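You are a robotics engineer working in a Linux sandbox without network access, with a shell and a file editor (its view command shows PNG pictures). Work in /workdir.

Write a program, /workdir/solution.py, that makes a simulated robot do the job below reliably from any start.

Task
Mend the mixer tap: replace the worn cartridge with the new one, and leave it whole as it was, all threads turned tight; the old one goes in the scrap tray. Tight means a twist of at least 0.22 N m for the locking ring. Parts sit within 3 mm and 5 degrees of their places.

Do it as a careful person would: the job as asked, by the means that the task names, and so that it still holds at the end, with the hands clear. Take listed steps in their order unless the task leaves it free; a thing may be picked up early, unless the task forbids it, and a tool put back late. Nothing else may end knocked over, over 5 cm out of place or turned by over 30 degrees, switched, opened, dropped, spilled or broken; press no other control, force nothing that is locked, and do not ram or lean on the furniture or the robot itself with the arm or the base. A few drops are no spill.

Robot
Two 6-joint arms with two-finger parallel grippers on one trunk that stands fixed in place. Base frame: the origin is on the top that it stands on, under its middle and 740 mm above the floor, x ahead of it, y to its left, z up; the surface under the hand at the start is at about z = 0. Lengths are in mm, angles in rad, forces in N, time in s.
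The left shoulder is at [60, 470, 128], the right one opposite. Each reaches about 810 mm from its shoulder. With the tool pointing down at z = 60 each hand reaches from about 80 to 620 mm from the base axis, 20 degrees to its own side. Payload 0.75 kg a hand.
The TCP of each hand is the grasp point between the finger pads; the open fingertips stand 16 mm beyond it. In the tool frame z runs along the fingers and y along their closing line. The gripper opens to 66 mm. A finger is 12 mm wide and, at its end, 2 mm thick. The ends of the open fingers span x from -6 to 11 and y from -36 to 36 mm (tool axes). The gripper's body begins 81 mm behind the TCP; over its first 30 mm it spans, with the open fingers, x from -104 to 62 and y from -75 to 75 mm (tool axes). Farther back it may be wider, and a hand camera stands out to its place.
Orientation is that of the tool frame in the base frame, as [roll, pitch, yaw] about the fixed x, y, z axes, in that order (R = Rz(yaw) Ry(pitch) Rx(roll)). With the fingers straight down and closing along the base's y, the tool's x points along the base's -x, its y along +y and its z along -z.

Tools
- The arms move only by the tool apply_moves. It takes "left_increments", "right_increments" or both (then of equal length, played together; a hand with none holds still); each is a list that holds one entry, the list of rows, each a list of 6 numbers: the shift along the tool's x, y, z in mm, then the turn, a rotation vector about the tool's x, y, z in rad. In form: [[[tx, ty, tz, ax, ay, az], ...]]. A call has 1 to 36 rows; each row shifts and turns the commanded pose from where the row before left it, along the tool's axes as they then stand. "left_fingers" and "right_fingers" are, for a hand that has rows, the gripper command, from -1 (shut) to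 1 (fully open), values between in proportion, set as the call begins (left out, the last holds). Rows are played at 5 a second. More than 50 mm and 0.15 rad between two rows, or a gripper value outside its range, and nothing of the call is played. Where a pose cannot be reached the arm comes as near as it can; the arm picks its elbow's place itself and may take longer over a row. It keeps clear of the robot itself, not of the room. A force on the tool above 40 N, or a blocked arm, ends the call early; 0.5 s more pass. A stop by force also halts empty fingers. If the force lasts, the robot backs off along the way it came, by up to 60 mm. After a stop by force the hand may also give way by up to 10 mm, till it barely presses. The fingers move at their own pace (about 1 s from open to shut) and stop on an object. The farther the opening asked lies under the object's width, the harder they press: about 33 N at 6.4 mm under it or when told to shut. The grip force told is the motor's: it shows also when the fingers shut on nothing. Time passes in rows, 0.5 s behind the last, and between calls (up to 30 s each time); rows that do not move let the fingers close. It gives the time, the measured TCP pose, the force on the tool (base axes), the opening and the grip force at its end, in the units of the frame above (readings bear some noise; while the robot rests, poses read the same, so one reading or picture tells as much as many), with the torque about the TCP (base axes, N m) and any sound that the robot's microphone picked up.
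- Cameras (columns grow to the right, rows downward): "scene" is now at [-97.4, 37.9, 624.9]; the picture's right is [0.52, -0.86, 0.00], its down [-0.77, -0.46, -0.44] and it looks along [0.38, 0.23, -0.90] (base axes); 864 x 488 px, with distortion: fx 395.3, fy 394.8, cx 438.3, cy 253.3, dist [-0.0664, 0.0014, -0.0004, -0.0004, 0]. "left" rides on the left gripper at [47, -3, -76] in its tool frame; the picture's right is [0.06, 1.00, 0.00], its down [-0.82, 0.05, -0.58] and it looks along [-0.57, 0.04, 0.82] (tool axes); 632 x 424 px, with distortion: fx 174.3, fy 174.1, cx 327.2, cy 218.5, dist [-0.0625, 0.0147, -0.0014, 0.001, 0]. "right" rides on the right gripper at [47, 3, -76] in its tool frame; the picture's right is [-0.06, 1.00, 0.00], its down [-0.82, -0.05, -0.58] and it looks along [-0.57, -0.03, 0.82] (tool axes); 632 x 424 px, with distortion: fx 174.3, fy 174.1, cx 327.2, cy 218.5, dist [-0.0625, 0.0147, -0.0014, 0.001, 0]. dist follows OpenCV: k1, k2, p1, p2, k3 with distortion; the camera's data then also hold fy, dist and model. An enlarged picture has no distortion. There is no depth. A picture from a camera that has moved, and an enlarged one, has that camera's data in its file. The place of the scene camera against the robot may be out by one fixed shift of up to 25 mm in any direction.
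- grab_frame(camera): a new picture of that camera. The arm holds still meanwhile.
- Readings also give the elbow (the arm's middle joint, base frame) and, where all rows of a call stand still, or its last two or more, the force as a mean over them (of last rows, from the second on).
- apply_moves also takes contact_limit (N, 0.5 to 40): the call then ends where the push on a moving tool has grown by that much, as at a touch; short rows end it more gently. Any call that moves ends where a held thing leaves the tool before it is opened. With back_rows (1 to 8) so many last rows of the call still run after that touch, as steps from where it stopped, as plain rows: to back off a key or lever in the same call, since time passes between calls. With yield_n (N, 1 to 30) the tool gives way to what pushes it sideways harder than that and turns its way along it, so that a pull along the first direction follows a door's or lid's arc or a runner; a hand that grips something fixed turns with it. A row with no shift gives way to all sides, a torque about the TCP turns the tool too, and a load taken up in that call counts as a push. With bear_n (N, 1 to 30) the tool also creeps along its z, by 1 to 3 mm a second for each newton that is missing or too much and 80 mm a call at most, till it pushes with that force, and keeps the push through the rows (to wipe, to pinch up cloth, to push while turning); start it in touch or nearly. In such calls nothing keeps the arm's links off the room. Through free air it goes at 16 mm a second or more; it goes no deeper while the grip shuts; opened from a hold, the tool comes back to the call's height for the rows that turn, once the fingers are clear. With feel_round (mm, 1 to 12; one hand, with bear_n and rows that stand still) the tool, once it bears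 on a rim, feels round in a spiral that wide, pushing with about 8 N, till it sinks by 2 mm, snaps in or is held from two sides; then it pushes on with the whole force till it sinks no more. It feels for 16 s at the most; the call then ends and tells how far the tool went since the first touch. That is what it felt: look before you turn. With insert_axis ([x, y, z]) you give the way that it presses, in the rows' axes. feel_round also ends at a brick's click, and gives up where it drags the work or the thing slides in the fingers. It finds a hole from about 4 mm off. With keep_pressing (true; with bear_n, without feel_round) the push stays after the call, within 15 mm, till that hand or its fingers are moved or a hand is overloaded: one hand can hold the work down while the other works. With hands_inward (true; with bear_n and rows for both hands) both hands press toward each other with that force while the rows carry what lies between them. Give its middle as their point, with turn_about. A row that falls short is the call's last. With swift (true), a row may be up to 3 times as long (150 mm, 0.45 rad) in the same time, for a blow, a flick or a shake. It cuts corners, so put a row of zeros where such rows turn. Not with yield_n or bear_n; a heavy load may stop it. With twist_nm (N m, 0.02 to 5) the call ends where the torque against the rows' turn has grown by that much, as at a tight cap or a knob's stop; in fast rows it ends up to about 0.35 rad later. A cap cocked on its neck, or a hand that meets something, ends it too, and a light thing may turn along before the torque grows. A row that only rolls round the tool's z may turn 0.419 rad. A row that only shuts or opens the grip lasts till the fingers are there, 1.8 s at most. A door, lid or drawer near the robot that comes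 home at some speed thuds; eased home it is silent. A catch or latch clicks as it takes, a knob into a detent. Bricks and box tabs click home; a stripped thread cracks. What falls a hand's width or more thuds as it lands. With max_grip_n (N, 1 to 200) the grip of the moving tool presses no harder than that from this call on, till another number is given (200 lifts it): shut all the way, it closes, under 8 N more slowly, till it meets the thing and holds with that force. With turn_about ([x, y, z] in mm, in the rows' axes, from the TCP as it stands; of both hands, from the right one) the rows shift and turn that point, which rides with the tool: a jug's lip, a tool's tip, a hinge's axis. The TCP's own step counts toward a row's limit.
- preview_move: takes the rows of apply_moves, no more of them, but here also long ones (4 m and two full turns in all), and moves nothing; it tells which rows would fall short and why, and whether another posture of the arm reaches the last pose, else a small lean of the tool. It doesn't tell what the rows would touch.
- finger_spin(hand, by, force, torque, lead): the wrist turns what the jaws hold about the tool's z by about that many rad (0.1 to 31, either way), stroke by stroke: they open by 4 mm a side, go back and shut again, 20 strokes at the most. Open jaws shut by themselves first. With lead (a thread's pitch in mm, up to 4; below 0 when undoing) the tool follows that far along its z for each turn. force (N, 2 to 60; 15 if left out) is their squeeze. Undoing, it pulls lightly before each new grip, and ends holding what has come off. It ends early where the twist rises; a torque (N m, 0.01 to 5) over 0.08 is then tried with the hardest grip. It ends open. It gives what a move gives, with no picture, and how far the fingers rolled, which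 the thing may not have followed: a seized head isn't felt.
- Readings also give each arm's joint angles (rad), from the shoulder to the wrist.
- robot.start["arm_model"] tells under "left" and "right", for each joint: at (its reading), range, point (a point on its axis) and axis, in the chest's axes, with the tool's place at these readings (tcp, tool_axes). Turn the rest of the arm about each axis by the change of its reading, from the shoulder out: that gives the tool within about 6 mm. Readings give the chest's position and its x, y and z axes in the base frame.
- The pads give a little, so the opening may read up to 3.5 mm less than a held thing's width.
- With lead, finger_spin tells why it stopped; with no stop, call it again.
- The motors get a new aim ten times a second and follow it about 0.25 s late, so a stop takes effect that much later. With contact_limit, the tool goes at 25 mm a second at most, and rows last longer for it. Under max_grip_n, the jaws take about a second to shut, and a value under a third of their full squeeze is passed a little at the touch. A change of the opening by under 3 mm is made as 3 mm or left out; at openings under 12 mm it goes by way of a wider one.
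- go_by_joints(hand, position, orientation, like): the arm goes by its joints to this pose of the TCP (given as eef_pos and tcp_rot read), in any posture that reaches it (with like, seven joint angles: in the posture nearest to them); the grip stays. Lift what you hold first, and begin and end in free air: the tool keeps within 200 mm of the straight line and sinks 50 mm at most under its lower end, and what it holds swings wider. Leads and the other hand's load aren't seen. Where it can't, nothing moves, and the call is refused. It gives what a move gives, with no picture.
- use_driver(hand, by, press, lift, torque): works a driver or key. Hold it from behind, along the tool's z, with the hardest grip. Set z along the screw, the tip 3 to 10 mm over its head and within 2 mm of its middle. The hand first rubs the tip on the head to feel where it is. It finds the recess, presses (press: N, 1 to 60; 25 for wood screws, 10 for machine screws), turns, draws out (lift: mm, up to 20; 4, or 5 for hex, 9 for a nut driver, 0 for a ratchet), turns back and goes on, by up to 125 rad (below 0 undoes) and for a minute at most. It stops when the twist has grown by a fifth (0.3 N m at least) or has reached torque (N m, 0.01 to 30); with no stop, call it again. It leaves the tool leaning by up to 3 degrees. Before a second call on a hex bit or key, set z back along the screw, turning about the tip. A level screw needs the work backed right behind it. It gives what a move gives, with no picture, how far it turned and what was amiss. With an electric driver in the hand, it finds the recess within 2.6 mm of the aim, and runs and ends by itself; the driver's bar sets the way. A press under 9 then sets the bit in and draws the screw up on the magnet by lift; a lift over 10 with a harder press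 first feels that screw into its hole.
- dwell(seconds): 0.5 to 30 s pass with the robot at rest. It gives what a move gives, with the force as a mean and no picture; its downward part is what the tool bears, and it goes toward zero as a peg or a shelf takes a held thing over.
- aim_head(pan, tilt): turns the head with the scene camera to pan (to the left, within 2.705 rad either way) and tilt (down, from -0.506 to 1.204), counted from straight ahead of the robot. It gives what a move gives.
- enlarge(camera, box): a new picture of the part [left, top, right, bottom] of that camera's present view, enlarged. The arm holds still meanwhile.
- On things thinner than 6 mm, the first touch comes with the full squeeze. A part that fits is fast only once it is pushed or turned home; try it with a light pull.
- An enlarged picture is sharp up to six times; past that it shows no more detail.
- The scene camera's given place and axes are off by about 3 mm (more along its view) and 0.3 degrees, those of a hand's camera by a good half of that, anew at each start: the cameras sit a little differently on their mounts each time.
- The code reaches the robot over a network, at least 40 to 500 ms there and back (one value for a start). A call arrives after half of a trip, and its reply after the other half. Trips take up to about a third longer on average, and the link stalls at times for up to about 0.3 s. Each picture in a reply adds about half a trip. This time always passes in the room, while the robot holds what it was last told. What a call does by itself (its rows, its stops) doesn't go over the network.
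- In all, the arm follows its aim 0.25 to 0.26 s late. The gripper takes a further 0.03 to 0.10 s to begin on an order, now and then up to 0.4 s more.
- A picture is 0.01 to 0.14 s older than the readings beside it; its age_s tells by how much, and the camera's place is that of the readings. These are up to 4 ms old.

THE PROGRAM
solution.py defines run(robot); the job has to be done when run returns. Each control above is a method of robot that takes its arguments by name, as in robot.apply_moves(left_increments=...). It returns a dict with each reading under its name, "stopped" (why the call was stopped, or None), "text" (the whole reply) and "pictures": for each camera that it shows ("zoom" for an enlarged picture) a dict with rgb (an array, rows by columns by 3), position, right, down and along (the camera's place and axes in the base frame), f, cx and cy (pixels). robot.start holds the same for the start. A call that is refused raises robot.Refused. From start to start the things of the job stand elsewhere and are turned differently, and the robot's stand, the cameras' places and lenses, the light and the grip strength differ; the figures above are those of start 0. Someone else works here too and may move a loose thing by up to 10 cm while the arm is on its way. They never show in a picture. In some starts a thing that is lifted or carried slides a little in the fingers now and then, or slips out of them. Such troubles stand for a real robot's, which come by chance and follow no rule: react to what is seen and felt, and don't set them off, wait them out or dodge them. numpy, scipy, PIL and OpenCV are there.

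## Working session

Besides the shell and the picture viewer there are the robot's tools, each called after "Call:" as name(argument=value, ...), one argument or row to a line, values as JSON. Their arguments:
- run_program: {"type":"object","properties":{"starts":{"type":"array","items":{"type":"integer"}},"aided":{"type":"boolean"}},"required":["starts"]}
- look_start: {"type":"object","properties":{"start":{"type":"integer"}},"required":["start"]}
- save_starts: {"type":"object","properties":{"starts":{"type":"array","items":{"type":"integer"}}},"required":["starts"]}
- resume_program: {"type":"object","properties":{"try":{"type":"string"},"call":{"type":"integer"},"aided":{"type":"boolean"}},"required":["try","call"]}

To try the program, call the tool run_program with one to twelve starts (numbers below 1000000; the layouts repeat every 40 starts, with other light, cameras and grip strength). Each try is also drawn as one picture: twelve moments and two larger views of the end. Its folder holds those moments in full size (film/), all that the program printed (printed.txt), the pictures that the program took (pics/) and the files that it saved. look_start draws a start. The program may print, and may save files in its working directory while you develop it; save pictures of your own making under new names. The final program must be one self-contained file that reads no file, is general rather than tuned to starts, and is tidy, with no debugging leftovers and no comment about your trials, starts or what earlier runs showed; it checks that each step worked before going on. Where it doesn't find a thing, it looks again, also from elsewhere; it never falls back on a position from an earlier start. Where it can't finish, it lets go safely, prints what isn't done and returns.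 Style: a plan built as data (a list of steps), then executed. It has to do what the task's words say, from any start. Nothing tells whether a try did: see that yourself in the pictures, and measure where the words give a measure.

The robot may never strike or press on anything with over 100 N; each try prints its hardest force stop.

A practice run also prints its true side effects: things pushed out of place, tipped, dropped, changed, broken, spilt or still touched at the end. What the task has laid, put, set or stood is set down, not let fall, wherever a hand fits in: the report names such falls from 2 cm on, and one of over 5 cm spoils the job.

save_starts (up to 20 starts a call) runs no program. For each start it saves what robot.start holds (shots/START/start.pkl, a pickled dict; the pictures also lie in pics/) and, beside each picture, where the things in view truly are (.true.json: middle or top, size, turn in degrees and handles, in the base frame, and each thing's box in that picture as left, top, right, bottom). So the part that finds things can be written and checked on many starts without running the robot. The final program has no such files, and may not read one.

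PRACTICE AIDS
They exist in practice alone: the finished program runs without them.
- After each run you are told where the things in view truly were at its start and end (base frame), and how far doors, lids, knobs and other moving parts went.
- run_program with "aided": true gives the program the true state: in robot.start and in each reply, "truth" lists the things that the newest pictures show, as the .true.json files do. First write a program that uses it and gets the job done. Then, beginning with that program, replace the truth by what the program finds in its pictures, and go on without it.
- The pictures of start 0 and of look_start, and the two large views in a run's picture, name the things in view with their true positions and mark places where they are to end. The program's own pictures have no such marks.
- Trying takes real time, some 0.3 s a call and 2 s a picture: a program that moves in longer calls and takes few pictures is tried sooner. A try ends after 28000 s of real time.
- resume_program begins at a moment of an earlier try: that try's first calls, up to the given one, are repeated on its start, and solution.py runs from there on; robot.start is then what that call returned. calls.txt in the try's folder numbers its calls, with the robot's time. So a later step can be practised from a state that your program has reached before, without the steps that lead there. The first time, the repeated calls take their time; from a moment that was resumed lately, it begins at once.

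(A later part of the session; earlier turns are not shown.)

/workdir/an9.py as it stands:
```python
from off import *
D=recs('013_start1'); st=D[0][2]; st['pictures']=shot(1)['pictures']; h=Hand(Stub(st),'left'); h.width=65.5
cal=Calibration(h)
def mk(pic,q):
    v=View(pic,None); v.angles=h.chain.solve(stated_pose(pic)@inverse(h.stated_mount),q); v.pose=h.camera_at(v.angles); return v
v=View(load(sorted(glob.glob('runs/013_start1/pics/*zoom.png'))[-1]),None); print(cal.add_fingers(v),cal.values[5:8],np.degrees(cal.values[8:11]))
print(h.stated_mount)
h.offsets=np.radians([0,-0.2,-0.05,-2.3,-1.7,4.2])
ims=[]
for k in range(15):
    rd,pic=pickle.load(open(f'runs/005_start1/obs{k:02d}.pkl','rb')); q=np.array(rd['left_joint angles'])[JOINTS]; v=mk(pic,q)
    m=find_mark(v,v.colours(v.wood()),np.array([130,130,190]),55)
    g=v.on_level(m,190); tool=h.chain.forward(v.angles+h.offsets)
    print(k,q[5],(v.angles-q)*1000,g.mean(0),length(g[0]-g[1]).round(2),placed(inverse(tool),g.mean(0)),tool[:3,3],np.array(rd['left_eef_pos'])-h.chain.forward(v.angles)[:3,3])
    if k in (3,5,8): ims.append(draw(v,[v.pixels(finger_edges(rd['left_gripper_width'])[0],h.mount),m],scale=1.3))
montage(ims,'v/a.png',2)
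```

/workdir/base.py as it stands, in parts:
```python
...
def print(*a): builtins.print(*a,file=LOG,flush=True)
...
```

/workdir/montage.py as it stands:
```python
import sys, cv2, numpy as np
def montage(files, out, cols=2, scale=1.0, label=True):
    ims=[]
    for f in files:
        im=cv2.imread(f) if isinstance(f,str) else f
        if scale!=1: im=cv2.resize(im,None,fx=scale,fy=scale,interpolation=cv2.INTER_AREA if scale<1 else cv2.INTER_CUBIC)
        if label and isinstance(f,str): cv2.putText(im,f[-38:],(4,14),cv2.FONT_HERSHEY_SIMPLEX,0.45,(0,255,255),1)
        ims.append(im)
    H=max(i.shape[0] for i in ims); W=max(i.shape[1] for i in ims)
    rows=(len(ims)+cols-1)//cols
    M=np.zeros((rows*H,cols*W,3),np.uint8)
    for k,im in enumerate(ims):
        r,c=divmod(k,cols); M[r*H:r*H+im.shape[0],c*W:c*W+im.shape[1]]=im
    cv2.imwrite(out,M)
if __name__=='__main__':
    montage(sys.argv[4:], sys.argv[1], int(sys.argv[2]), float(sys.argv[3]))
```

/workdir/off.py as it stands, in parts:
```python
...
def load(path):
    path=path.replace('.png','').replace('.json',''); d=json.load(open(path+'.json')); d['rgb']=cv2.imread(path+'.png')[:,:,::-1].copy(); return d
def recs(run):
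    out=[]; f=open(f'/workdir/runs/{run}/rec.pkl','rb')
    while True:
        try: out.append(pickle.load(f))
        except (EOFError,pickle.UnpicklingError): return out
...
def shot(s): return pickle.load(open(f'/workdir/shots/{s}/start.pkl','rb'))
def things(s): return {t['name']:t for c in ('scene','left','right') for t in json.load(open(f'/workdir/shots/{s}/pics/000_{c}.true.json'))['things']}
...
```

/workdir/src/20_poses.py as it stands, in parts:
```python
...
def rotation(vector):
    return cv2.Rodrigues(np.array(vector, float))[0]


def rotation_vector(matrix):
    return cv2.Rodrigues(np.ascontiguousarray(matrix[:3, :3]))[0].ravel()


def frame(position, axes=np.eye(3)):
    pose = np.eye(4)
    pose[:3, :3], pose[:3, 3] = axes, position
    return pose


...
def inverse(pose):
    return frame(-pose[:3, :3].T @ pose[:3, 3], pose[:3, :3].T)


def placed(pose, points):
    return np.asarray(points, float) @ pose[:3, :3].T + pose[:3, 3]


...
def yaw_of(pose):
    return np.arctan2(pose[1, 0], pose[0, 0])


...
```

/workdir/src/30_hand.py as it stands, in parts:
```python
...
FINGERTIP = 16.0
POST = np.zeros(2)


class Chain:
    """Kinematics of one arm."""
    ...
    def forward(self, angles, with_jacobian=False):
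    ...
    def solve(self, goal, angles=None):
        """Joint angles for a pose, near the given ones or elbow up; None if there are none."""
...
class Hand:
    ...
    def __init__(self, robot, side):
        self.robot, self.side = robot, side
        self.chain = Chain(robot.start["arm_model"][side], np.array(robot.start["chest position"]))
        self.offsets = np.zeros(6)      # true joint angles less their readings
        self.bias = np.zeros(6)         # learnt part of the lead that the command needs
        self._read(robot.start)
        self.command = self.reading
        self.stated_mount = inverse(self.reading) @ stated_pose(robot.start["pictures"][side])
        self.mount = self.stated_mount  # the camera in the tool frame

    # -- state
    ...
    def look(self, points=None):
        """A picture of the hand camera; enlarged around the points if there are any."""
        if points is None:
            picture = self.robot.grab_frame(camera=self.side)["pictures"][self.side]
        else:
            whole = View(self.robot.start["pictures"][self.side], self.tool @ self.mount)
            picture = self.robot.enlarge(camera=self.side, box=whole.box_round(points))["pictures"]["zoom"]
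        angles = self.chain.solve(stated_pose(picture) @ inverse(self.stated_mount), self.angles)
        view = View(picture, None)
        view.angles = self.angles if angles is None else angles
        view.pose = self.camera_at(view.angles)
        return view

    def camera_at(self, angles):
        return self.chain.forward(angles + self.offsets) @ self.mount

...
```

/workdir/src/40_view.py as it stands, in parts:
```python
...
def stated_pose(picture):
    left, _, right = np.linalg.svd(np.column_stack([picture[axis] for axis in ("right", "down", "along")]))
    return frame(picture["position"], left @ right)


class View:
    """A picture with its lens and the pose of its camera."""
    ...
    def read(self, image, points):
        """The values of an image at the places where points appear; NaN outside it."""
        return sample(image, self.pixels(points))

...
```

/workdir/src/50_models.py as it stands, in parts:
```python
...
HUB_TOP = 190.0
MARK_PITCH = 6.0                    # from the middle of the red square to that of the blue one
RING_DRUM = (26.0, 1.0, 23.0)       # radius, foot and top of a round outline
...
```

View /workdir/v/a.png

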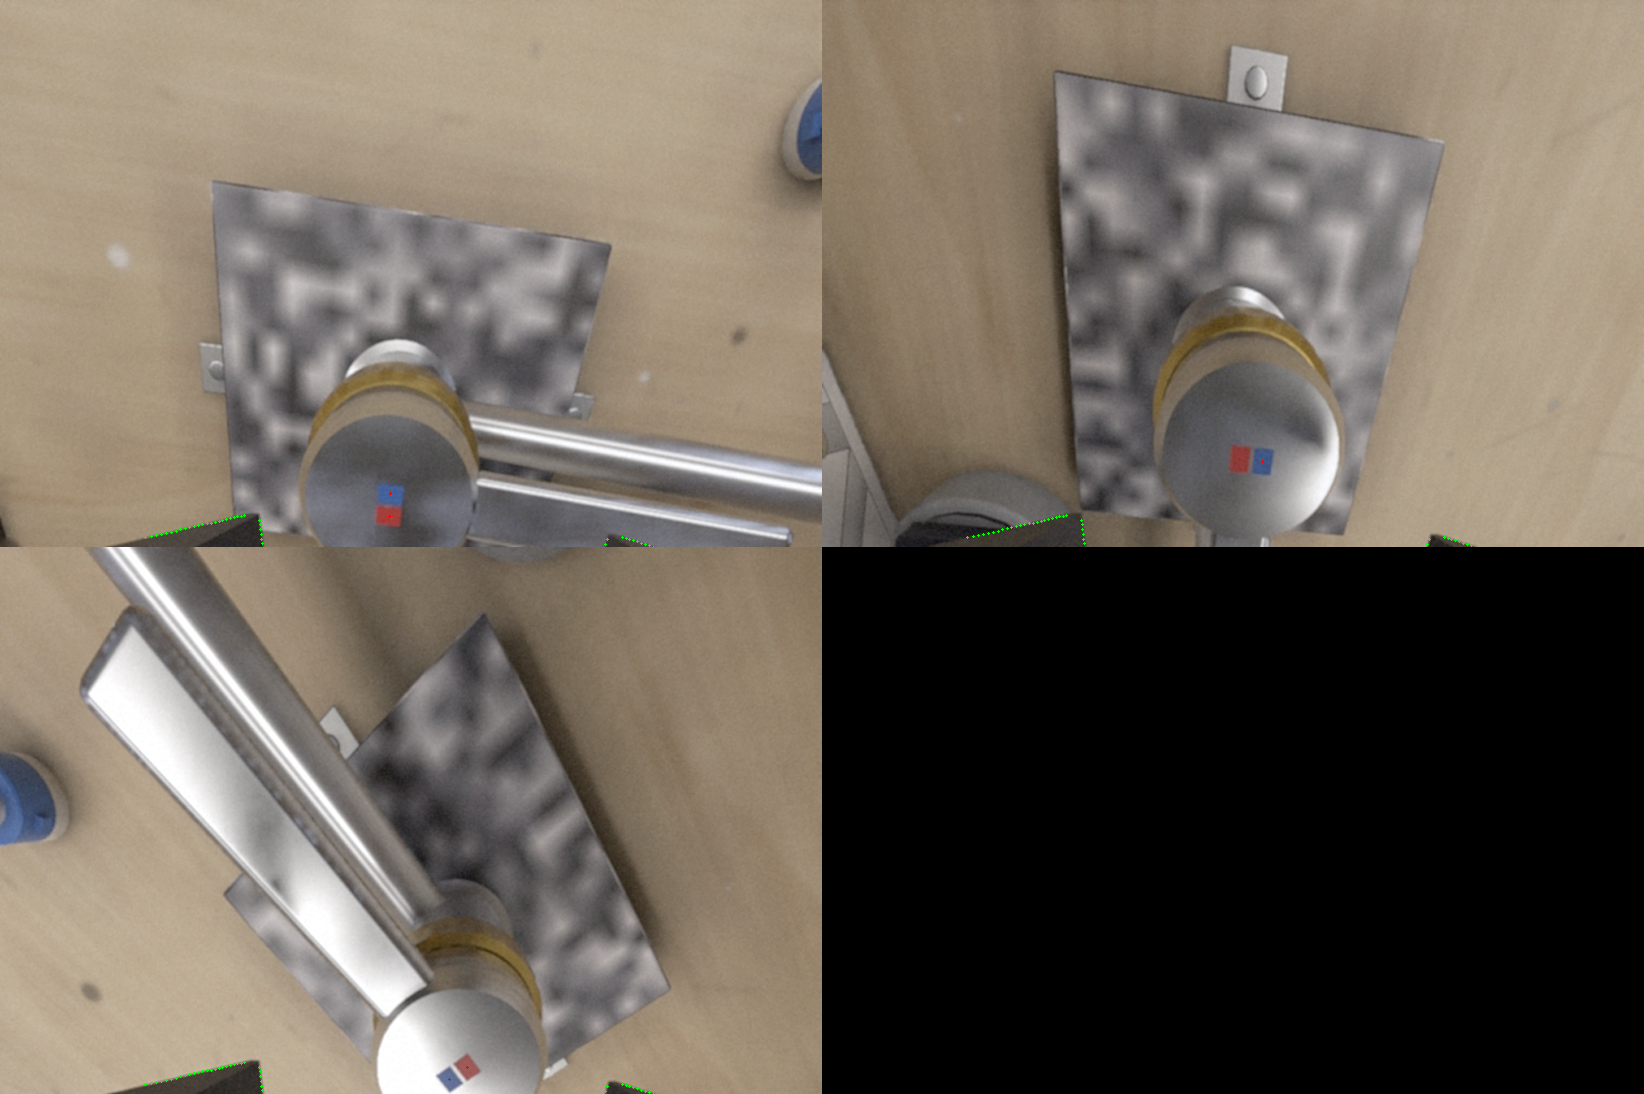

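```bash
cd /workdir && cat > an10.py <<'EOF'
from off import *
def rdpose(rd,side='left'):
    r,p,y=rd[side+'_tcp_rot']; return frame(rd[side+'_eef_pos'],rotation([0,0,y])@rotation([0,p,0])@rotation([r,0,0]))
M0=None
for k in range(15):
    rd,pic=pickle.load(open(f'runs/005_start1/obs{k:02d}.pkl','rb')); M=inverse(rdpose(rd))@stated_pose(pic)
    if M0 is None: M0=M
    print(k,np.degrees(yaw_of(rdpose(rd))).round(),M[:3,3],np.degrees(rotation_vector(M@inverse(M0))))
for s in range(8):
    st=shot(s); 
    for side in ('left','right'):
        M=inverse(rdpose(st,side))@stated_pose(st['pictures'][side]); print(s,side,st[side+'_eef_pos'],M[:3,3],np.degrees(rotation_vector(M@inverse(M0))),end='   ')
    print()
for run in ('013_start1','013_start12'):
  for name,kw,r,note in recs(run):
    if name in('apply_moves','start'): last=r
    if name in ('grab_frame','start'):
        M=inverse(rdpose(last))@stated_pose(r['pictures']['left']); print(name,last['left_eef_pos'],np.degrees(yaw_of(rdpose(last))).round(),M[:3,3],np.degrees(rotation_vector(M@inverse(M0))))
EOF
python3 an10.py
```

```text
0 90.0 [ 45.4   -3.81 -75.89] [0. 0. 0.]
1 180.0 [ 47.69  -3.94 -75.8 ] [-0.07  0.03 -0.12]
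2 0.0 [ 45.4   -1.81 -75.98] [-0.08 -0.1  -0.04]
3 0.0 [ 45.1   -1.93 -75.9 ] [ 0.02 -0.16 -0.05]
4 45.0 [ 45.1   -3.11 -76.09] [-0.03 -0.14 -0.01]
5 90.0 [ 45.56  -3.91 -76.06] [ 0.02  0.03 -0.09]
6 135.0 [ 46.74  -4.1  -76.11] [ 0.    0.03 -0.01]
7 180.0 [ 47.87  -3.67 -75.89] [-0.11 -0.06 -0.07]
8 -135.0 [ 47.88  -2.52 -75.95] [-0.11  0.   -0.12]
9 90.0 [ 45.79  -3.77 -76.  ] [ 0.03 -0.04 -0.05]
10 90.0 [ 45.7   -4.17 -75.72] [ 0.01 -0.11  0.01]
11 90.0 [ 45.54  -4.06 -75.82] [-0.01  0.01 -0.09]
12 90.0 [ 45.86  -3.52 -75.66] [ 0.01 -0.05 -0.04]
13 90.0 [ 45.67  -4.01 -75.75] [ 0.01 -0.11 -0.08]
14 90.0 [ 45.67  -3.71 -75.95] [ 0.02 -0.03 -0.08]
0 left [286.3, 305.6, 351.4] [ 46.13  -1.5  -75.89] [-0.09 -0.09 -0.04]   0 right [300.7, -470.0, 326.3] [ 47.12   2.55 -75.58] [-0.06 -0.05  6.84]   
1 left [253.6, 141.7, 350.1] [ 47.37  -3.77 -76.01] [-0.04  0.06 -0.04]   1 right [300.5, -469.9, 326.5] [ 45.93   2.6  -75.58] [-0.06 -0.04  6.87]   
2 left [299.5, 292.7, 351.0] [ 47.53  -3.13 -75.79] [-0.03 -0.07 -0.11]   2 right [300.3, -469.8, 326.0] [ 45.97   2.03 -75.49] [-0.03 -0.09  6.85]   
3 left [270.8, 227.8, 351.1] [ 47.43  -3.53 -75.89] [-0.17 -0.1  -0.02]   3 right [300.5, -470.2, 326.1] [ 46.02   2.6  -75.68] [-0.12 -0.06  6.89]   
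4 left [258.4, 329.2, 351.5] [ 47.02  -3.83 -75.59] [-0.05 -0.02  0.03]   4 right [300.4, -470.1, 326.4] [ 45.92   2.64 -75.48] [-0.09 -0.08  6.95]   
5 left [264.0, 325.4, 351.7] [ 47.78  -3.1  -75.77] [-0.05 -0.03 -0.03]   5 right [300.6, -469.7, 326.5] [ 46.02   1.98 -75.28] [-0.04 -0.09  6.79]   
6 left [308.8, 283.3, 351.0] [ 47.03  -1.6  -75.78] [-0.16 -0.02  0.12]   6 right [300.6, -470.0, 326.0] [ 46.84   2.28 -75.67] [-0.09  0.01  6.94]   
7 left [287.3, 305.4, 351.6] [ 45.28  -2.48 -75.89] [-0.08  0.03 -0.01]   7 right [300.6, -469.8, 326.0] [ 46.98   3.25 -75.49] [-0.01 -0.08  6.83]   
start [253.6, 141.7, 350.1] 180.0 [ 47.37  -3.77 -76.01] [-0.04  0.06 -0.04]
grab_frame [249.8, 244.3, 288.0] 60.0 [ 44.98  -3.15 -75.72] [-0.   -0.08 -0.09]
grab_frame [253.4, 245.3, 279.1] 60.0 [ 45.09  -3.23 -75.63] [ 0.02 -0.04 -0.03]
grab_frame [229.9, 246.5, 177.3] 36.0 [ 45.16  -2.62 -75.85] [ 0.04 -0.1  -0.09]
grab_frame [280.8, 350.7, 274.7] 52.0 [ 45.12  -3.06 -75.95] [-0.   -0.17 -0.01]
grab_frame [310.3, 349.7, 197.1] 50.0 [ 45.23  -3.05 -75.98] [ 0.05 -0.03 -0.01]
grab_frame [404.3, 270.9, 246.7] 39.0 [ 45.07  -2.83 -75.93] [ 0.01 -0.1  -0.07]
grab_frame [231.0, 131.8, 267.4] 5.0 [ 45.31  -1.92 -76.07] [ 0.   -0.06 -0.03]
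grab_frame [287.3, 407.0, 189.3] 57.0 [ 45.03  -3.44 -75.49] [-0.05 -0.12 -0.03]
grab_frame [371.0, 318.6, 128.6] 48.0 [ 45.39  -2.91 -75.61] [ 0.04 -0.1  -0.08]
grab_frame [368.0, 235.5, 126.4] 26.0 [ 45.38  -2.47 -75.55] [-0.02 -0.08 -0.08]
grab_frame [321.1, 109.2, 146.8] 6.0 [ 45.32  -1.99 -75.75] [-0.03 -0.12 -0.07]
grab_frame [402.1, 309.8, 187.6] 34.0 [ 45.16  -2.69 -75.83] [ 0.03 -0.06 -0.02]
grab_frame [336.3, 105.0, 281.0] 3.0 [ 45.09  -1.73 -76.13] [-0.03 -0.09 -0.06]
grab_frame [391.6, 277.9, 113.8] 20.0 [ 45.12  -2.52 -75.92] [-0.06 -0.06 -0.06]
grab_frame [305.4, 137.8, 296.1] -1.0 [ 45.61  -1.76 -75.96] [-0.   -0.07 -0.02]
grab_frame [359.5, 70.7, 204.1] -5.0 [ 45.57  -1.44 -75.77] [-0.   -0.11 -0.01]
grab_frame [280.6, 23.0, 139.7] -19.0 [ 45.66  -1.68 -75.82] [-0.07 -0.07 -0.06]
grab_frame [410.2, 96.1, 224.4] -10.0 [ 45.27  -1.67 -76.12] [-0.03 -0.12 -0.13]
grab_frame [299.2, 21.9, 259.4] -26.0 [ 45.7   -1.49 -75.77] [-0.13 -0.01 -0.03]
grab_frame [445.7, 151.1, 194.8] -7.0 [ 45.39  -2.05 -75.9 ] [-0.03 -0.09 -0.09]
grab_frame [362.3, 134.9, 155.9] -14.0 [ 45.49  -1.74 -75.52] [-0.07 -0.1  -0.01]
grab_frame [359.0, 89.9, 209.4] -19.0 [ 45.64  -1.92 -75.9 ] [-0.09 -0.04 -0.07]
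grab_frame [358.6, 89.9, 208.1] -19.0 [ 45.66  -1.68 -75.85] [-0.07 -0.08  0.04]
grab_frame [357.8, 90.3, 208.9] -19.0 [ 45.92  -1.81 -75.84] [-0.05 -0.14 -0.04]
start [269.6, 391.6, 351.8] 180.0 [ 44.93  -2.95 -75.79] [-0.11  0.06 -0.  ]
grab_frame [201.0, 220.1, 273.8] 26.0 [ 47.3   -2.12 -75.89] [ 0.02 -0.06  0.02]
grab_frame [282.3, 280.0, 227.2] 40.0 [ 47.47  -1.92 -76.03] [ 0.13 -0.14  0.02]
grab_frame [266.2, 360.5, 270.9] 51.0 [ 47.06  -1.92 -75.93] [ 0.12 -0.03  0.03]
grab_frame [285.2, 258.5, 157.3] 33.0 [ 47.52  -2.11 -75.97] [ 0.03 -0.06 -0.01]
grab_frame [284.7, 237.0, 136.9] 18.0 [ 47.74  -2.45 -75.88] [ 0.04 -0.13  0.  ]
grab_frame [233.6, 189.6, 136.4] 3.0 [ 48.    -2.79 -76.06] [ 0.04 -0.17  0.03]
grab_frame [258.0, 233.0, 187.8] 9.0 [ 47.47  -2.45 -75.86] [ 0.06 -0.08  0.02]
grab_frame [256.2, 177.8, 186.2] 1.0 [ 47.89  -2.87 -75.77] [ 0.03 -0.16  0.01]
grab_frame [337.7, 139.0, 168.7] -1.0 [ 47.62  -2.82 -75.56] [ 0.03 -0.22  0.05]
grab_frame [317.6, 144.4, 230.2] -1.0 [ 47.71  -2.82 -75.7 ] [ 0.08 -0.14  0.03]
grab_frame [297.2, 302.7, 208.0] 17.0 [ 47.53  -2.43 -75.86] [ 0.08 -0.12  0.02]
grab_frame [400.9, 180.0, 127.3] 16.0 [ 47.96  -2.52 -75.9 ] [ 0.08 -0.18 -0.05]
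grab_frame [225.6, 174.1, 268.0] -6.0 [ 47.38  -2.85 -76.16] [ 0.   -0.18 -0.01]
grab_frame [381.8, 138.0, 204.3] 4.0 [ 47.79  -2.75 -76.06] [ 0.03 -0.19 -0.05]
grab_frame [178.7, 125.2, 277.0] -24.0 [ 47.41  -3.16 -76.01] [ 0.02 -0.12  0.03]
grab_frame [388.3, 270.3, 205.4] 14.0 [ 47.68  -2.66 -75.96] [ 0.01 -0.16  0.03]
grab_frame [337.7, 307.8, 137.3] 11.0 [ 47.47  -2.59 -75.84] [ 0.03 -0.12  0.01]
grab_frame [273.7, 184.3, 130.0] -16.0 [ 47.45  -3.09 -75.56] [ 0.   -0.2  -0.03]
grab_frame [382.8, 271.3, 173.7] 3.0 [ 47.76  -2.72 -75.96] [ 0.06 -0.15  0.06]
grab_frame [356.4, 66.4, 103.4] -19.0 [ 47.7   -3.28 -76.13] [-0.04 -0.15 -0.  ]
grab_frame [376.3, 204.4, 196.6] -6.0 [ 47.55  -2.95 -76.13] [ 0.06 -0.21  0.06]
grab_frame [274.9, 95.6, 178.3] -40.0 [ 47.18  -3.95 -75.81] [-0.07 -0.18 -0.05]
grab_frame [274.6, 95.8, 177.8] -40.0 [ 47.33  -3.71 -75.9 ] [-0.04 -0.18  0.04]
grab_frame [274.4, 95.8, 177.1] -40.0 [ 47.31  -3.53 -76.2 ] [-0.08 -0.16  0.04]
```

```bash
cd /workdir && cat > an11.py <<'EOF'
from off import *
def rdpose(rd,side='left'):
    r,p,y=rd[side+'_tcp_rot']; return frame(rd[side+'_eef_pos'],rotation([0,0,y])@rotation([0,p,0])@rotation([r,0,0]))
sets=[[(lambda t:(t[0],t[1]))(pickle.load(open(f'runs/005_start1/obs{k:02d}.pkl','rb'))) for k in range(15)]]
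for run in ('013_start0','013_start1','013_start4','013_start12'):
  L=[]
  for name,kw,r,note in recs(run):
    if name in('apply_moves','start'): last=r
    if name in ('grab_frame','start'): L.append((last,r['pictures']['left']))
  sets.append(L)
ch=Chain(shot(1)['arm_model']['left'],np.array(shot(1)['chest position']))
for L in sets:
    A=np.vstack([np.c_[rdpose(r)[:3,:3],np.eye(3)[:,:2]] for r,p in L]); b=np.concatenate([np.array(p['position'])-r['left_eef_pos'] for r,p in L])
    x=np.linalg.lstsq(A,b,rcond=None)[0]; print(x,(A@x-b).reshape(-1,3).std(0))
    d=np.array([np.array(r['left_eef_pos'])-ch.forward(np.array(r['left_joint angles'])[JOINTS])[:3,3] for r,p in L]); print('   reading - fk',d.mean(0),d.std(0))
    d=np.array([np.array(p['position'])-placed(ch.forward(np.array(r['left_joint angles'])[JOINTS]),x[:3]) for r,p in L]); print('   cam - fk',d.mean(0),d.std(0))
for s in range(4): print(shot(s)['arm_model']['left'])
print(sets[1][3][1]['position'],sets[1][3][0]['left_eef_pos'],sets[1][3][0]['left_joint angles'])
EOF
python3 an11.py
```

```text
[ 46.52  -2.75 -75.89  -1.17  -0.88] [0.17 0.14 0.13]
   reading - fk [ 0.16  0.19 -0.16] [0.22 0.22 0.2 ]
   cam - fk [-1.04 -0.69 -0.14] [0.2  0.24 0.24]
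[ 46.39  -2.78 -75.87   0.36   1.15] [0.16 0.13 0.17]
   reading - fk [-0.03  0.17 -0.19] [0.24 0.22 0.23]
   cam - fk [ 0.33  1.31 -0.18] [0.21 0.18 0.22]
[ 46.39  -2.78 -75.85  -1.02  -0.84] [0.16 0.15 0.14]
   reading - fk [ 0.05  0.2  -0.11] [0.31 0.28 0.24]
   cam - fk [-0.99 -0.65 -0.1 ] [0.26 0.3  0.22]
[ 46.47  -2.74 -75.86  -0.7   -1.06] [0.14 0.14 0.19]
   reading - fk [ 0.    0.22 -0.07] [0.21 0.2  0.27]
   cam - fk [-0.68 -0.82 -0.09] [0.21 0.22 0.24]
[ 46.32  -2.83 -75.91   1.35  -0.01] [0.16 0.11 0.12]
   reading - fk [-0.03  0.1  -0.2 ] [0.24 0.28 0.31]
   cam - fk [ 1.3   0.08 -0.2 ] [0.27 0.27 0.33]
{'at': [0.62867, -0.17872, 0.00017, 1.34827, -0.0007, 1.9813, 0.62779], 'range': [[-3.05433, 3.05433], [-1.81514, 1.22173], [0.0, 0.0], [0.03491, 3.10669], [-3.05433, 3.05433], [-1.8326, 2.19911], [-3.05433, 3.05433]], 'point': [[60.0, 470.0, -48.0], [60.0, 470.0, 0.0], [60.0, 470.0, 0.0], [64.3, 466.9, 305.8], [213.2, 358.6, 384.0], [287.6, 304.5, 423.0], [286.9, 305.1, 318.3]], 'axis': [[0.0, 0.0, -1.0], [0.588, 0.8088, 0.0], [0.0, 0.0, 0.0], [0.588, 0.8088, 0.0], [-0.7446, 0.5413, -0.3906], [0.5878, 0.809, 0.0007], [0.0071, -0.006, 1.0]], 'slides': [False, False, False, False, False, False, False], 'tcp': [286.3, 305.7, 223.3], 'tool_axes': [[-1.0, -0.0002, 0.0063], [-0.0002, 1.0, 0.006], [-0.0063, 0.006, -1.0]]}
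{'at': [1.03812, 0.20071, 0.00017, 0.88541, 0.0007, 2.06769, 1.03603], 'range': [[-3.05433, 3.05433], [-1.81514, 1.22173], [0.0, 0.0], [0.03491, 3.10669], [-3.05433, 3.05433], [-1.8326, 2.19911], [-3.05433, 3.05433]], 'point': [[60.0, 470.0, -48.0], [60.0, 470.0, 0.0], [60.0, 470.0, 0.0], [120.0, 368.2, 282.1], [209.9, 215.8, 375.3], [254.8, 139.6, 421.9], [254.1, 140.6, 317.2]], 'axis': [[0.0, 0.0, -1.0], [0.8614, 0.5079, 0.0], [0.0, 0.0, 0.0], [0.8614, 0.5079, 0.0], [-0.4494, 0.7622, -0.466], [0.8616, 0.5076, -0.0006], [0.0067, -0.0102, 0.9999]], 'slides': [False, False, False, False, False, False, False], 'tcp': [253.6, 141.6, 222.2], 'tool_axes': [[-1.0, 0.0015, 0.006], [0.0016, 0.9999, 0.0102], [-0.0059, 0.0102, -0.9999]]}
{'at': [0.63739, -0.11729, 0.00017, 1.28456, -0.00122, 1.98444, 0.63617], 'range': [[-3.05433, 3.05433], [-1.81514, 1.22173], [0.0, 0.0], [0.03491, 3.10669], [-3.05433, 3.05433], [-1.8326, 2.19911], [-3.05433, 3.05433]], 'point': [[60.0, 470.0, -48.0], [60.0, 470.0, 0.0], [60.0, 470.0, 0.0], [79.3, 455.7, 304.9], [227.1, 346.2, 383.5], [301.0, 291.5, 422.7], [300.3, 292.2, 318.0]], 'axis': [[0.0, 0.0, -1.0], [0.5951, 0.8036, 0.0], [0.0, 0.0, 0.0], [0.5951, 0.8036, 0.0], [-0.7391, 0.5473, -0.3926], [0.5947, 0.8039, 0.0011], [0.0075, -0.0069, 0.9999]], 'slides': [False, False, False, False, False, False, False], 'tcp': [299.6, 292.9, 223.0], 'tool_axes': [[-1.0, -0.0001, 0.0067], [0.0, 1.0, 0.0069], [-0.0067, 0.0069, -1.0]]}
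{'at': [0.85329, -0.03822, 0.00017, 1.1945, 0.00192, 1.99421, 0.85172], 'range': [[-3.05433, 3.05433], [-1.81514, 1.22173], [0.0, 0.0], [0.03491, 3.10669], [-3.05433, 3.05433], [-1.8326, 2.19911], [-3.05433, 3.05433]], 'point': [[60.0, 470.0, -48.0], [60.0, 470.0, 0.0], [60.0, 470.0, 0.0], [91.6, 433.8, 302.1], [211.9, 295.9, 382.7], [272.1, 226.9, 422.9], [271.4, 227.5, 318.2]], 'axis': [[0.0, 0.0, -1.0], [0.7534, 0.6575, 0.0], [0.0, 0.0, 0.0], [0.7534, 0.6575, 0.0], [-0.6018, 0.6896, -0.4028], [0.7539, 0.657, -0.0017], [0.0071, -0.0055, 1.0]], 'slides': [False, False, False, False, False, False, False], 'tcp': [270.8, 228.0, 223.2], 'tool_axes': [[-1.0, 0.0015, 0.0063], [0.0015, 1.0, 0.0055], [-0.0063, 0.0055, -1.0]]}
[ 72.5 211.9 292.9] [114.4, 183.6, 219.7] [1.379, -0.276, 0.0, 1.894, 0.005, 1.442, 0.845]
```

```bash
cd /workdir && python3 - <<'EOF'
import re
p='src/30_hand.py'; s=open(p).read()
s=s.replace('''        self.stated_mount = inverse(self.reading) @ stated_pose(robot.start["pictures"][side])
        self.mount = self.stated_mount  # the camera in the tool frame
''','''        camera = stated_pose(robot.start["pictures"][side])
        self.stated_mount = frame(CAMERA_PLACE[side], self.reading[:3, :3].T @ camera[:3, :3])
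        self.stated_error = frame(camera[:3, 3] - placed(self.reading, CAMERA_PLACE[side]))
        self.mount = self.stated_mount  # the camera in the tool frame
''')
s=s.replace('''        angles = self.chain.solve(stated_pose(picture) @ inverse(self.stated_mount), self.angles)
        view = View(picture, None)
''','''        return self.view_of(picture)

    def view_of(self, picture):
        angles = self.chain.solve(inverse(self.stated_error) @ stated_pose(picture) @ inverse(self.stated_mount), self.angles)
        view = View(picture, None)
''')
s=s.replace('''POST = np.zeros(2)
''','''CAMERA_PLACE = {"left": [46.4, -2.8, -75.9], "right": [46.4, 2.8, -75.9]}
POST = np.zeros(2)
''')
open(p,'w').write(s)
p='src/50_models.py'; s=open(p).read(); s=s.replace('MARK_PITCH = 6.0 ','MARK_PITCH = 5.5 '); open(p,'w').write(s)
for p in ('an7.py','an9.py'):
    s=open(p).read()
    s=s.replace("v=View(pic,None); v.angles=h.chain.solve(stated_pose(pic)@inverse(h.stated_mount),q); v.pose=h.camera_at(v.angles); return v","h.angles=q; return h.view_of(pic)")
    open(p,'w').write(s)
EOF
python3 an7.py; python3 an9.py;  timeout 70 python3 an5.py
```

```text
[-15.   0.][-20. -10.][-5.  0.][-15.   0.][-5. -5.][ -5. -10.][0. 0.][-15.   5.][-5.  0.][-5.  0.][-15.   0.][-10.   0.][-15.   5.][ 0. -5.][-10. -30.][-5.  0.][-10.   0.][-15.  10.][-15.   0.][-5.  0.]
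True [ 1.24 -2.2  -0.15]
0 [130.1, 126.7, 295.4] -0.19 True [-0.4  -0.33 -2.38 -1.34  0.01] [ 1.27 -2.18 -0.22] [-0.02 -0.17 -0.03] [140.42 134.78] -93.54 [112.     0.02] 1.0
2 [129.3, 128.4, 295.7] -1.77 True [-0.41 -0.34 -2.17 -1.33  0.48] [ 1.2  -2.37 -0.33] [ 0.04 -0.06  0.01] [139.2  134.64] -93.1 [124.     0.52] 1.0
4 [130.3, 127.8, 235.4] -0.99 True [-0.44 -0.25 -2.14 -1.6  -1.91] [ 1.24 -2.3  -0.42] [ 0.03 -0.11  0.  ] [139.85 133.42] -95.49 [110.     0.21] 1.4
6 [130.2, 128.2, 235.8] 0.58 True [-0.44 -0.22 -2.21 -1.57 -2.27] [ 1.29 -2.36 -0.53] [ 0.02 -0.08  0.02] [140.4  133.93] -95.83 [67.    0.59] 1.9
7 [130.2, 128.5, 236.1] 1.37 True [-0.44 -0.22 -2.24 -1.51 -2.06] [ 1.31 -2.42 -0.54] [ 0.01 -0.05  0.02] [140.48 134.33] -95.61 [83.    0.53] 2.2
8 [129.9, 128.7, 236.3] 2.15 True [-0.45 -0.22 -2.23 -1.51 -2.37] [ 1.34 -2.43 -0.58] [-0.   -0.06  0.01] [140.49 134.33] -95.91 [72.    1.84] 2.8
9 [129.7, 128.8, 236.4] -0.2 True [-0.36 -0.16 -2.18 -1.57 -1.03] [ 1.7  -2.86 -1.44] [-0.07  0.04 -0.03] [139.75 134.16] -94.49 [96.    0.06] 3.1
12 [128.8, 146.7, 236.9] -0.21 True [-0.37 -0.13 -2.28 -1.4   3.46] [ 1.74 -2.94 -1.57] [-0.07  0.07 -0.03] [139.15 135.  ] -89.98 [75.    0.45] 3.8
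14 [130.1, 113.0, 241.2] -0.2 True [-0.43 -0.11 -2.32 -1.34  4.19] [ 1.6  -2.81 -1.23] [-0.05  0.04 -0.03] [139.24 135.41] -89.26 [105.     0.79] 4.0
[[112.   125.   110.    68.    82.    72.    96.    76.   105.  ]
 [  0.54   0.67   0.6    0.21   0.11   1.     0.1    0.63   0.79]]
0.48058824029193403
[0.54 0.54] 0.22
[ 0.67 -0.59] 0.09
[ 0.09 -0.6 ] 0.06
[-0.05 -0.21] 0.39
[ 0.05 -0.11] 0.37
[-1.    0.02] 0.37
[ 0.1  -0.08] 0.07
[-0.38 -0.63] 0.05
[-0.58  0.79] -0.21
no fingers [-0.21 -0.06 -2.29 -1.58  4.2 ] [ 1.88 -2.94 -3.  ] [-0.1   0.03  0.03] [139.16 134.41]
[[112.   125.   110.    68.    83.    72.    96.    76.   106.  ]
 [  0.53   0.27   0.21   0.18   0.41   0.47   0.15   0.62   1.17]]
True [ 1.24 -2.2  -0.15] [-0.01 -0.16 -0.03]
[[  0.06  -0.82  -0.57  46.4 ]
 [  1.     0.05   0.03  -2.8 ]
 [  0.    -0.57   0.82 -75.9 ]
 [  0.     0.     0.     1.  ]]
0 -0.194 [-1.23 -0.18  2.59  1.39 -2.92  0.34] [139.17 133.97 190.  ] 5.52 [ 12.85  -3.62 106.77] [138.76 122.82 297.03] [0.11 0.12 0.09]
1 1.367 [ 0.88 -0.83  2.42 -0.78 -0.09  1.11] [138.68 133.52 190.  ] 5.56 [  4.23  11.3  106.1 ] [138.37 123.78 296.33] [0.28 0.05 0.19]
2 -1.772 [-0.71 -0.12  0.89  2.23 -1.1   0.68] [139.64 133.79 190.  ] 5.68 [ -1.87 -10.66 107.32] [137.82 124.56 297.45] [ 0.24  0.08 -0.1 ]
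3 -1.772 [-1.29 -0.54  1.88  3.29  0.44  0.35] [139.8  133.64 190.  ] 5.68 [-0.52 -9.97 47.34] [138.87 124.26 237.45] [ 0.62 -0.17 -0.06]
4 -0.988 [-1.42 -2.31  2.32  1.93 -0.27 -0.34] [139.81 134.09 190.  ] 5.59 [ 7.4  -8.14 47.18] [138.92 123.89 237.36] [ 0.38 -0.1  -0.24]
5 -0.201 [-0.71 -1.43  1.87  0.42 -1.38 -0.35] [139.51 134.26 190.  ] 5.46 [11.04 -1.02 47.11] [139.03 124.08 237.31] [ 0.17 -0.08 -0.07]
6 0.579 [ 0.   -2.16  1.54 -0.41 -2.02  0.9 ] [138.98 134.19 190.  ] 5.48 [ 8.7   6.36 47.45] [138.97 124.4  237.67] [ 0.21 -0.21 -0.12]
7 1.37 [ 0.95 -0.27  1.19 -1.58 -0.61  0.87] [138.74 133.65 190.  ] 5.52 [ 1.84  9.76 47.62] [138.84 124.7  237.82] [ 0.34 -0.21  0.03]
8 2.154 [ 0.98 -0.22  0.44 -0.69  1.31  0.94] [138.67 133.32 190.  ] 5.52 [-5.26  7.55 47.85] [138.54 124.98 238.01] [ 0.33 -0.29  0.02]
9 -0.201 [ 0.44 -2.8   2.98  0.95 -2.75  0.16] [139.4  134.42 190.  ] 5.45 [10.34 -0.7  47.99] [138.63 125.03 238.18] [ 0.07 -0.23 -0.06]
10 -0.257 [-0.65 -1.7   2.71  0.86 -1.88  0.02] [139.38 134.38 190.  ] 5.49 [  8.61 -20.15  49.23] [157.7  128.36 240.31] [ 0.5  -0.04  0.15]
11 -0.206 [-0.47 -2.28  2.72  0.6  -2.27 -0.14] [139.36 134.24 190.  ] 5.42 [11.65 -2.29 49.86] [140.12 124.   240.21] [ 0.29 -0.05  0.15]
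12 -0.209 [-1.87 -2.07  4.25  0.57 -2.73 -1.24] [139.56 134.6  190.  ] 5.44 [-7.79 -1.23 48.39] [138.03 143.08 238.26] [-0.19 -0.29  0.26]
13 -0.204 [ 0.6  -2.15  3.01  1.42 -2.87 -0.16] [139.07 134.49 190.  ] 5.36 [ 6.99 -1.33 52.45] [138.33 129.26 242.67] [ 0.27 -0.02  0.12]
14 -0.194 [-1.29 -2.82  3.7   1.18 -1.53 -1.16] [139.6  134.29 190.  ] 5.52 [26.88 -0.08 52.24] [139.08 109.09 243.07] [-0.02 -0.12 -0.02]
[ 8.15 -1.23 16.01  0.29 -0.14 -0.15 -0.03] 82.61363636363636 0.694915122602012
[ 8.08 -1.35 16.01  0.29  0.   -0.17 -0.13] 86.86363636363636 0.39036769306204555
[ 8.11 -1.36 16.01  0.26  0.2  -0.17 -0.12] 86.5909090909091 0.37726364396428613
[ 8.08 -1.5  16.    0.23  0.34 -0.17 -0.01] 84.75 0.3534402330404976
[ 8.13 -1.5  16.    0.22  0.4  -0.17 -0.01] 83.68181818181819 0.3546063875331581
[ 8.13 -1.5  16.    0.21  0.4  -0.17 -0.01] 83.5909090909091 0.35897015425652135
[[-0.91  0.68 -1.94]
 [ 1.02 -2.54 -0.07]
 [-2.16 -0.4   1.16]
 [ 0.77  1.83  0.28]]
[[-1.12  0.91 -1.69]
 [ 0.84 -2.31  0.87]
 [-2.33 -0.17  1.67]
 [ 0.43  2.05  1.33]]
mean [-0.13  0.67  0.12] [ 0.04  0.11 -0.48] sd [1.18 1.14 1.95]
```

```bash
cd /workdir && python3 montage.py v/a.png 3 0.72 $(for s in 0 1 2 3 4 5 6 7 8 9 10 14; do echo shots/$s/pics/000_scene.png; done) && python3 - <<'EOF'
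import sys; sys.path.insert(0,'/workdir')
from off import *
for s in range(20):
    T=things(s); print(s,[(n,[int(v) for v in t['centre'][:2]],int(t['yaw'])) for n,t in T.items() if 'centre' in t and n!='tap lever'],shot(s)['head pan, tilt'] if 'head pan, tilt' in shot(s) else '')
print(shot(0).keys())
EOF
```

```text
0 [('new cartridge', [401, 157], 57), ('locking ring', [320, 20], -90), ('scrap tray', [227, 398], -119), ('leaflet', [577, 167], -85)] [0.545, 1.114]
1 [('new cartridge', [260, -45], 21), ('locking ring', [130, 130], 90), ('shelf stud box', [340, -520], 8), ('scrap tray', [115, -262], 89)] [-0.138, 1.072]
2 [('new cartridge', [186, 109], -157), ('locking ring', [320, 20], -90), ('scrap tray', [257, 315], 1), ('leaflet', [578, 78], -77)] [0.185, 1.136]
3 [('new cartridge', [165, 53], -118), ('locking ring', [320, 20], -90), ('scrap tray', [161, 272], 89), ('leaflet', [552, 92], -72)] [0.559, 1.11]
4 [('new cartridge', [89, 113], 2), ('locking ring', [170, -30], -90), ('scrap tray', [116, 251], -83)] [-0.049, 1.155]
5 [('new cartridge', [102, 237], -61), ('locking ring', [320, 20], -90), ('scrap tray', [287, 282], -49)] [0.63, 1.051]
6 [('new cartridge', [169, 197], 134), ('locking ring', [320, 20], -90), ('scrap tray', [310, 290], -55)] [0.36, 0.848]
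7 [('new cartridge', [67, 171], 161), ('locking ring', [170, -30], -90), ('scrap tray', [202, 343], -121)] [0.073, 1.073]
8 [('new cartridge', [75, 299], -66), ('locking ring', [170, -30], -90), ('leaflet', [383, 68], -75), ('scrap tray', [54, 147], -15)] [0.534, 1.18]
9 [('new cartridge', [60, 233], -3), ('locking ring', [170, -30], -90), ('scrap tray', [217, 315], -71)] [0.236, 1.119]
10 [('new cartridge', [191, 194], 179), ('locking ring', [220, 20], -90), ('scrap tray', [331, 407], -59)] [0.286, 0.967]
11 [('new cartridge', [191, 366], -80), ('locking ring', [320, 20], -90), ('scrap tray', [326, 263], -76), ('leaflet', [600, 130], -81)] [0.473, 0.944]
12 [('new cartridge', [163, 41], 60), ('locking ring', [80, 180], 90), ('shelf stud box', [290, -470], 8)] [0.311, 1.201]
13 [('new cartridge', [61, 242], -179), ('locking ring', [170, -30], -90), ('scrap tray', [285, 341], -73)] [0.086, 1.002]
14 [('new cartridge', [191, 91], 134), ('locking ring', [80, 180], 90), ('shelf stud box', [290, -470], 8)] [-0.236, 1.18]
15 [('new cartridge', [165, 11], 34), ('locking ring', [80, 180], 90), ('shelf stud box', [290, -470], 8)] [-0.075, 1.112]
16 [('new cartridge', [9, 281], 69), ('locking ring', [170, -30], -90), ('scrap tray', [160, 239], -97)] [0.36, 1.073]
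17 [('new cartridge', [58, 119], 26), ('locking ring', [170, -30], -90), ('scrap tray', [195, 278], 31)] [0.665, 1.086]
18 [('new cartridge', [240, 222], 131), ('locking ring', [320, 20], -90), ('scrap tray', [224, 399], -115)] [0.349, 0.82]
19 [('new cartridge', [30, 112], 8), ('locking ring', [170, -30], -90), ('scrap tray', [145, 229], -75), ('leaflet', [369, 58], -88)] [0.276, 1.08]
dict_keys(['stopped', 'text', 'clock', 'left_eef_pos', 'left_tcp_rot', 'left_force', 'left_torque', 'left_gripper_width', 'left_gripper_force', 'left_joint angles', 'left_elbow', 'right_eef_pos', 'right_tcp_rot', 'right_force', 'right_torque', 'right_gripper_width', 'right_gripper_force', 'right_joint angles', 'right_elbow', 'chest position', 'chest axes', 'head pan, tilt', 'pictures', 'arm_model'])
```

View /workdir/v/a.png

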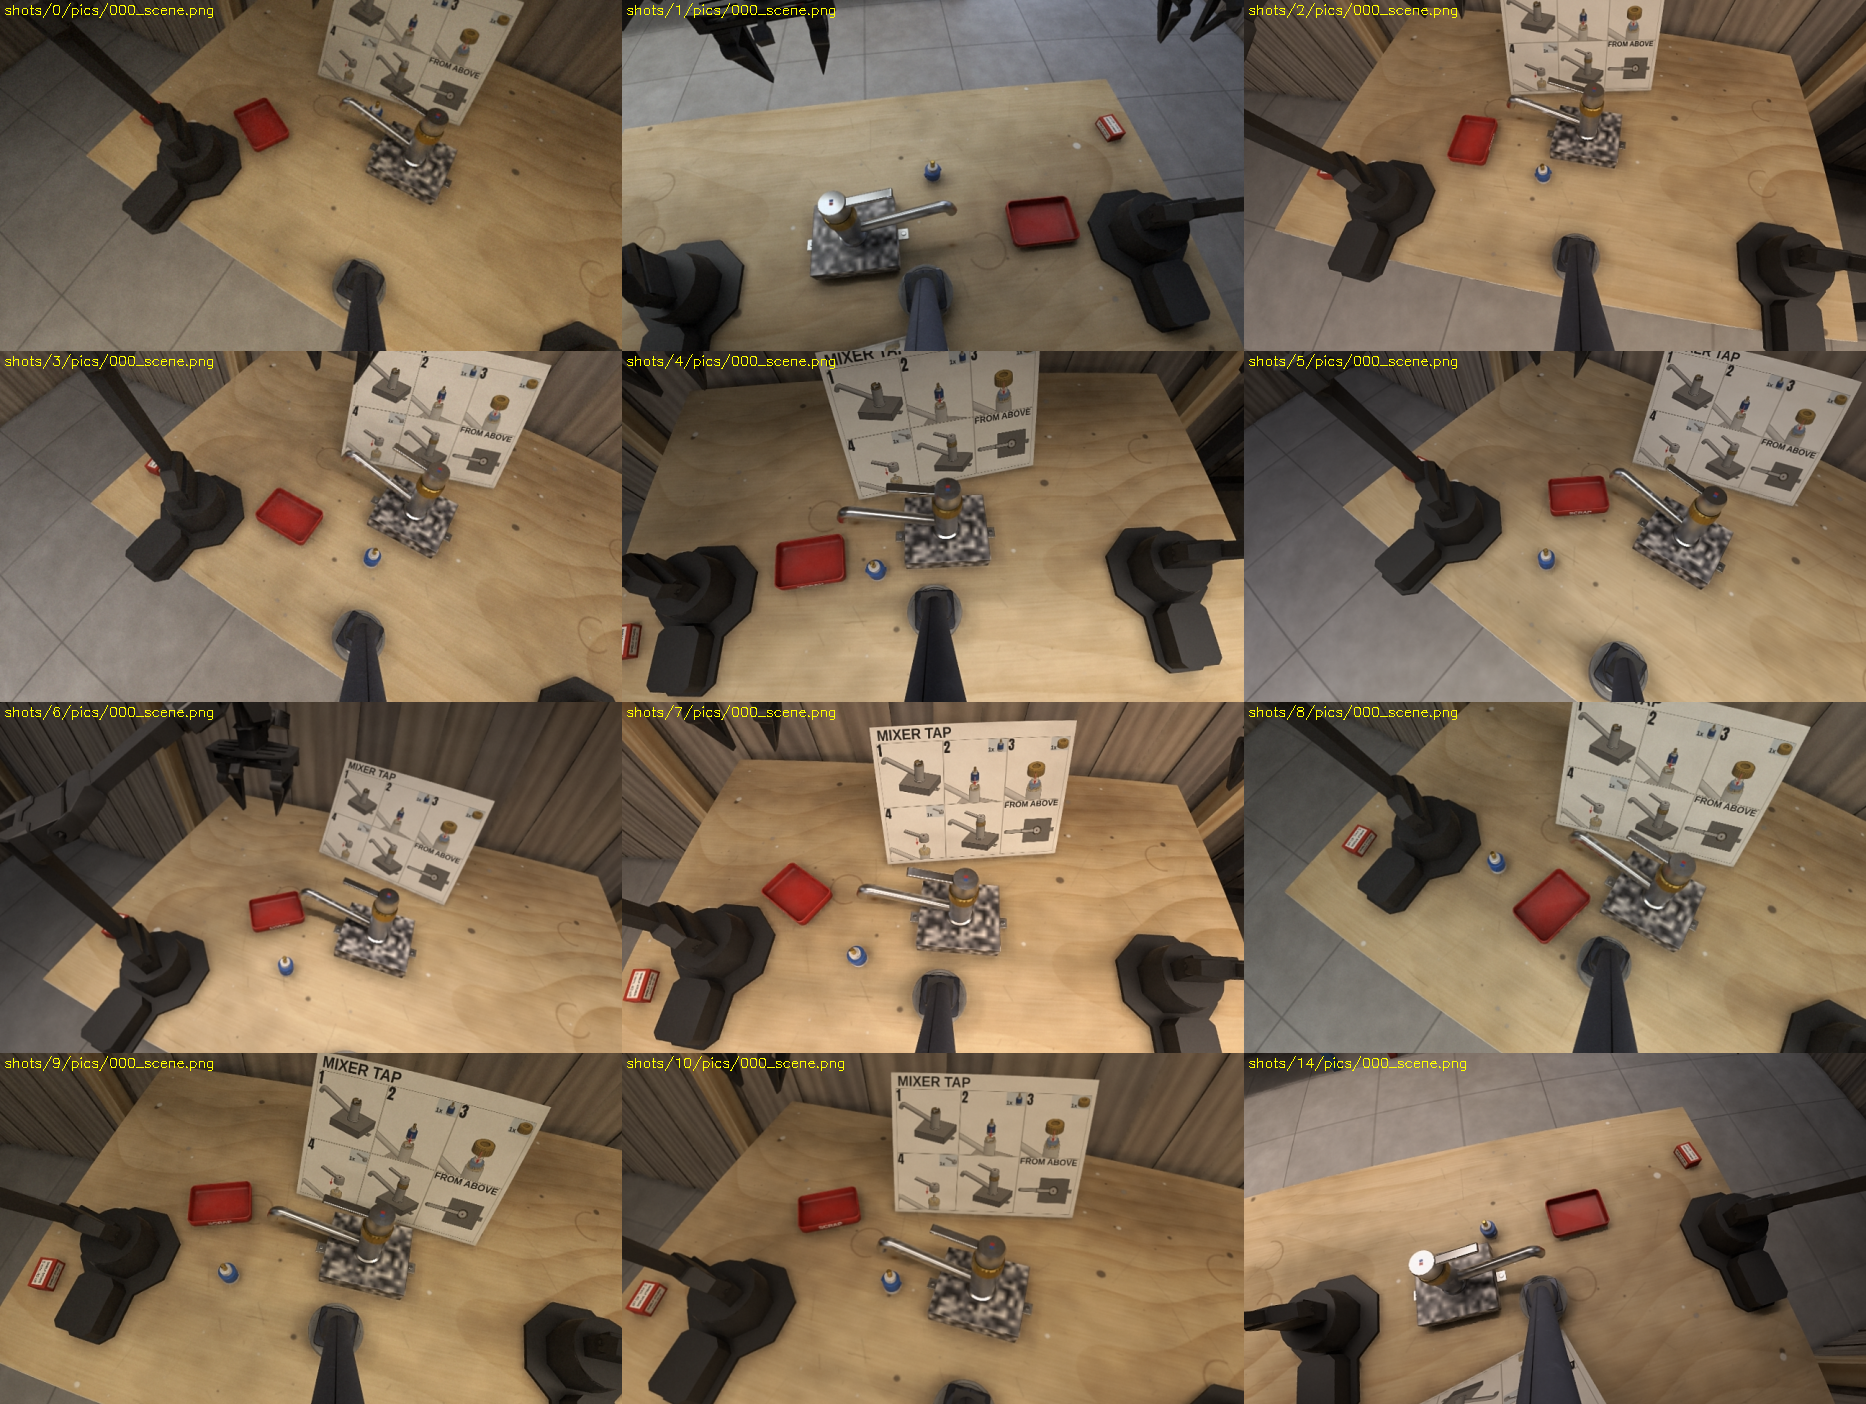

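```bash
cd /workdir && for r in 003_start0 004_start1 006_start10 008_start1 010_start1 011_start1 012_start1; do echo $r; ls runs/$r/pics/*.png | xargs -n1 basename | tr '\n' ' '; echo; done; cat montage.py; python3 montage.py v/a.png 5 0.6 $(ls runs/004_start1/pics/*zoom.png | head -10) $(ls runs/006_start10/pics/*zoom.png | head -10) $(ls runs/01[12]_start1/pics/*zoom.png | tail -10)
```

```text
003_start0
000_left.png 000_right.png 000_scene.png 002_zoom.png 003_zoom.png 004_zoom.png 005_zoom.png 006_zoom.png 007_zoom.png 008_zoom.png 009_zoom.png 
004_start1
000_left.png 000_right.png 000_scene.png 007_left.png 008_zoom.png 010_left.png 011_zoom.png 
006_start10
000_left.png 000_right.png 000_scene.png 
008_start1
000_left.png 000_right.png 000_scene.png 024_left.png 030_left.png 031_zoom.png 042_zoom.png 045_left.png 046_zoom.png 049_left.png 052_left.png 055_left.png 058_left.png 059_zoom.png 
010_start1
055_left.png 064_left.png 073_left.png 082_left.png 090_left.png 099_left.png 109_left.png 117_left.png 124_left.png 125_zoom.png 128_left.png 129_zoom.png 
011_start1
133_left.png 144_zoom.png 150_zoom.png 151_scene.png 152_zoom.png 155_zoom.png 157_zoom.png 
012_start1
175_zoom.png 178_left.png 179_zoom.png 189_zoom.png 194_left.png 213_zoom.png 223_zoom.png 234_zoom.png 236_scene.png 237_zoom.png 241_left.png 242_zoom.png 244_left.png 245_zoom.png 247_left.png 248_zoom.png 
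import sys, cv2, numpy as np
def montage(files, out, cols=2, scale=1.0, label=True):
    ims=[]
    for f in files:
        im=cv2.imread(f) if isinstance(f,str) else f
        if scale!=1: im=cv2.resize(im,None,fx=scale,fy=scale,interpolation=cv2.INTER_AREA if scale<1 else cv2.INTER_CUBIC)
        if label and isinstance(f,str): cv2.putText(im,f[-38:],(4,14),cv2.FONT_HERSHEY_SIMPLEX,0.45,(0,255,255),1)
        ims.append(im)
    H=max(i.shape[0] for i in ims); W=max(i.shape[1] for i in ims)
    rows=(len(ims)+cols-1)//cols
    M=np.zeros((rows*H,cols*W,3),np.uint8)
    for k,im in enumerate(ims):
        r,c=divmod(k,cols); M[r*H:r*H+im.shape[0],c*W:c*W+im.shape[1]]=im
    cv2.imwrite(out,M)
if __name__=='__main__':
    montage(sys.argv[4:], sys.argv[1], int(sys.argv[2]), float(sys.argv[3]))ls: cannot access 'runs/006_start10/pics/*zoom.png': No such file or directory
```

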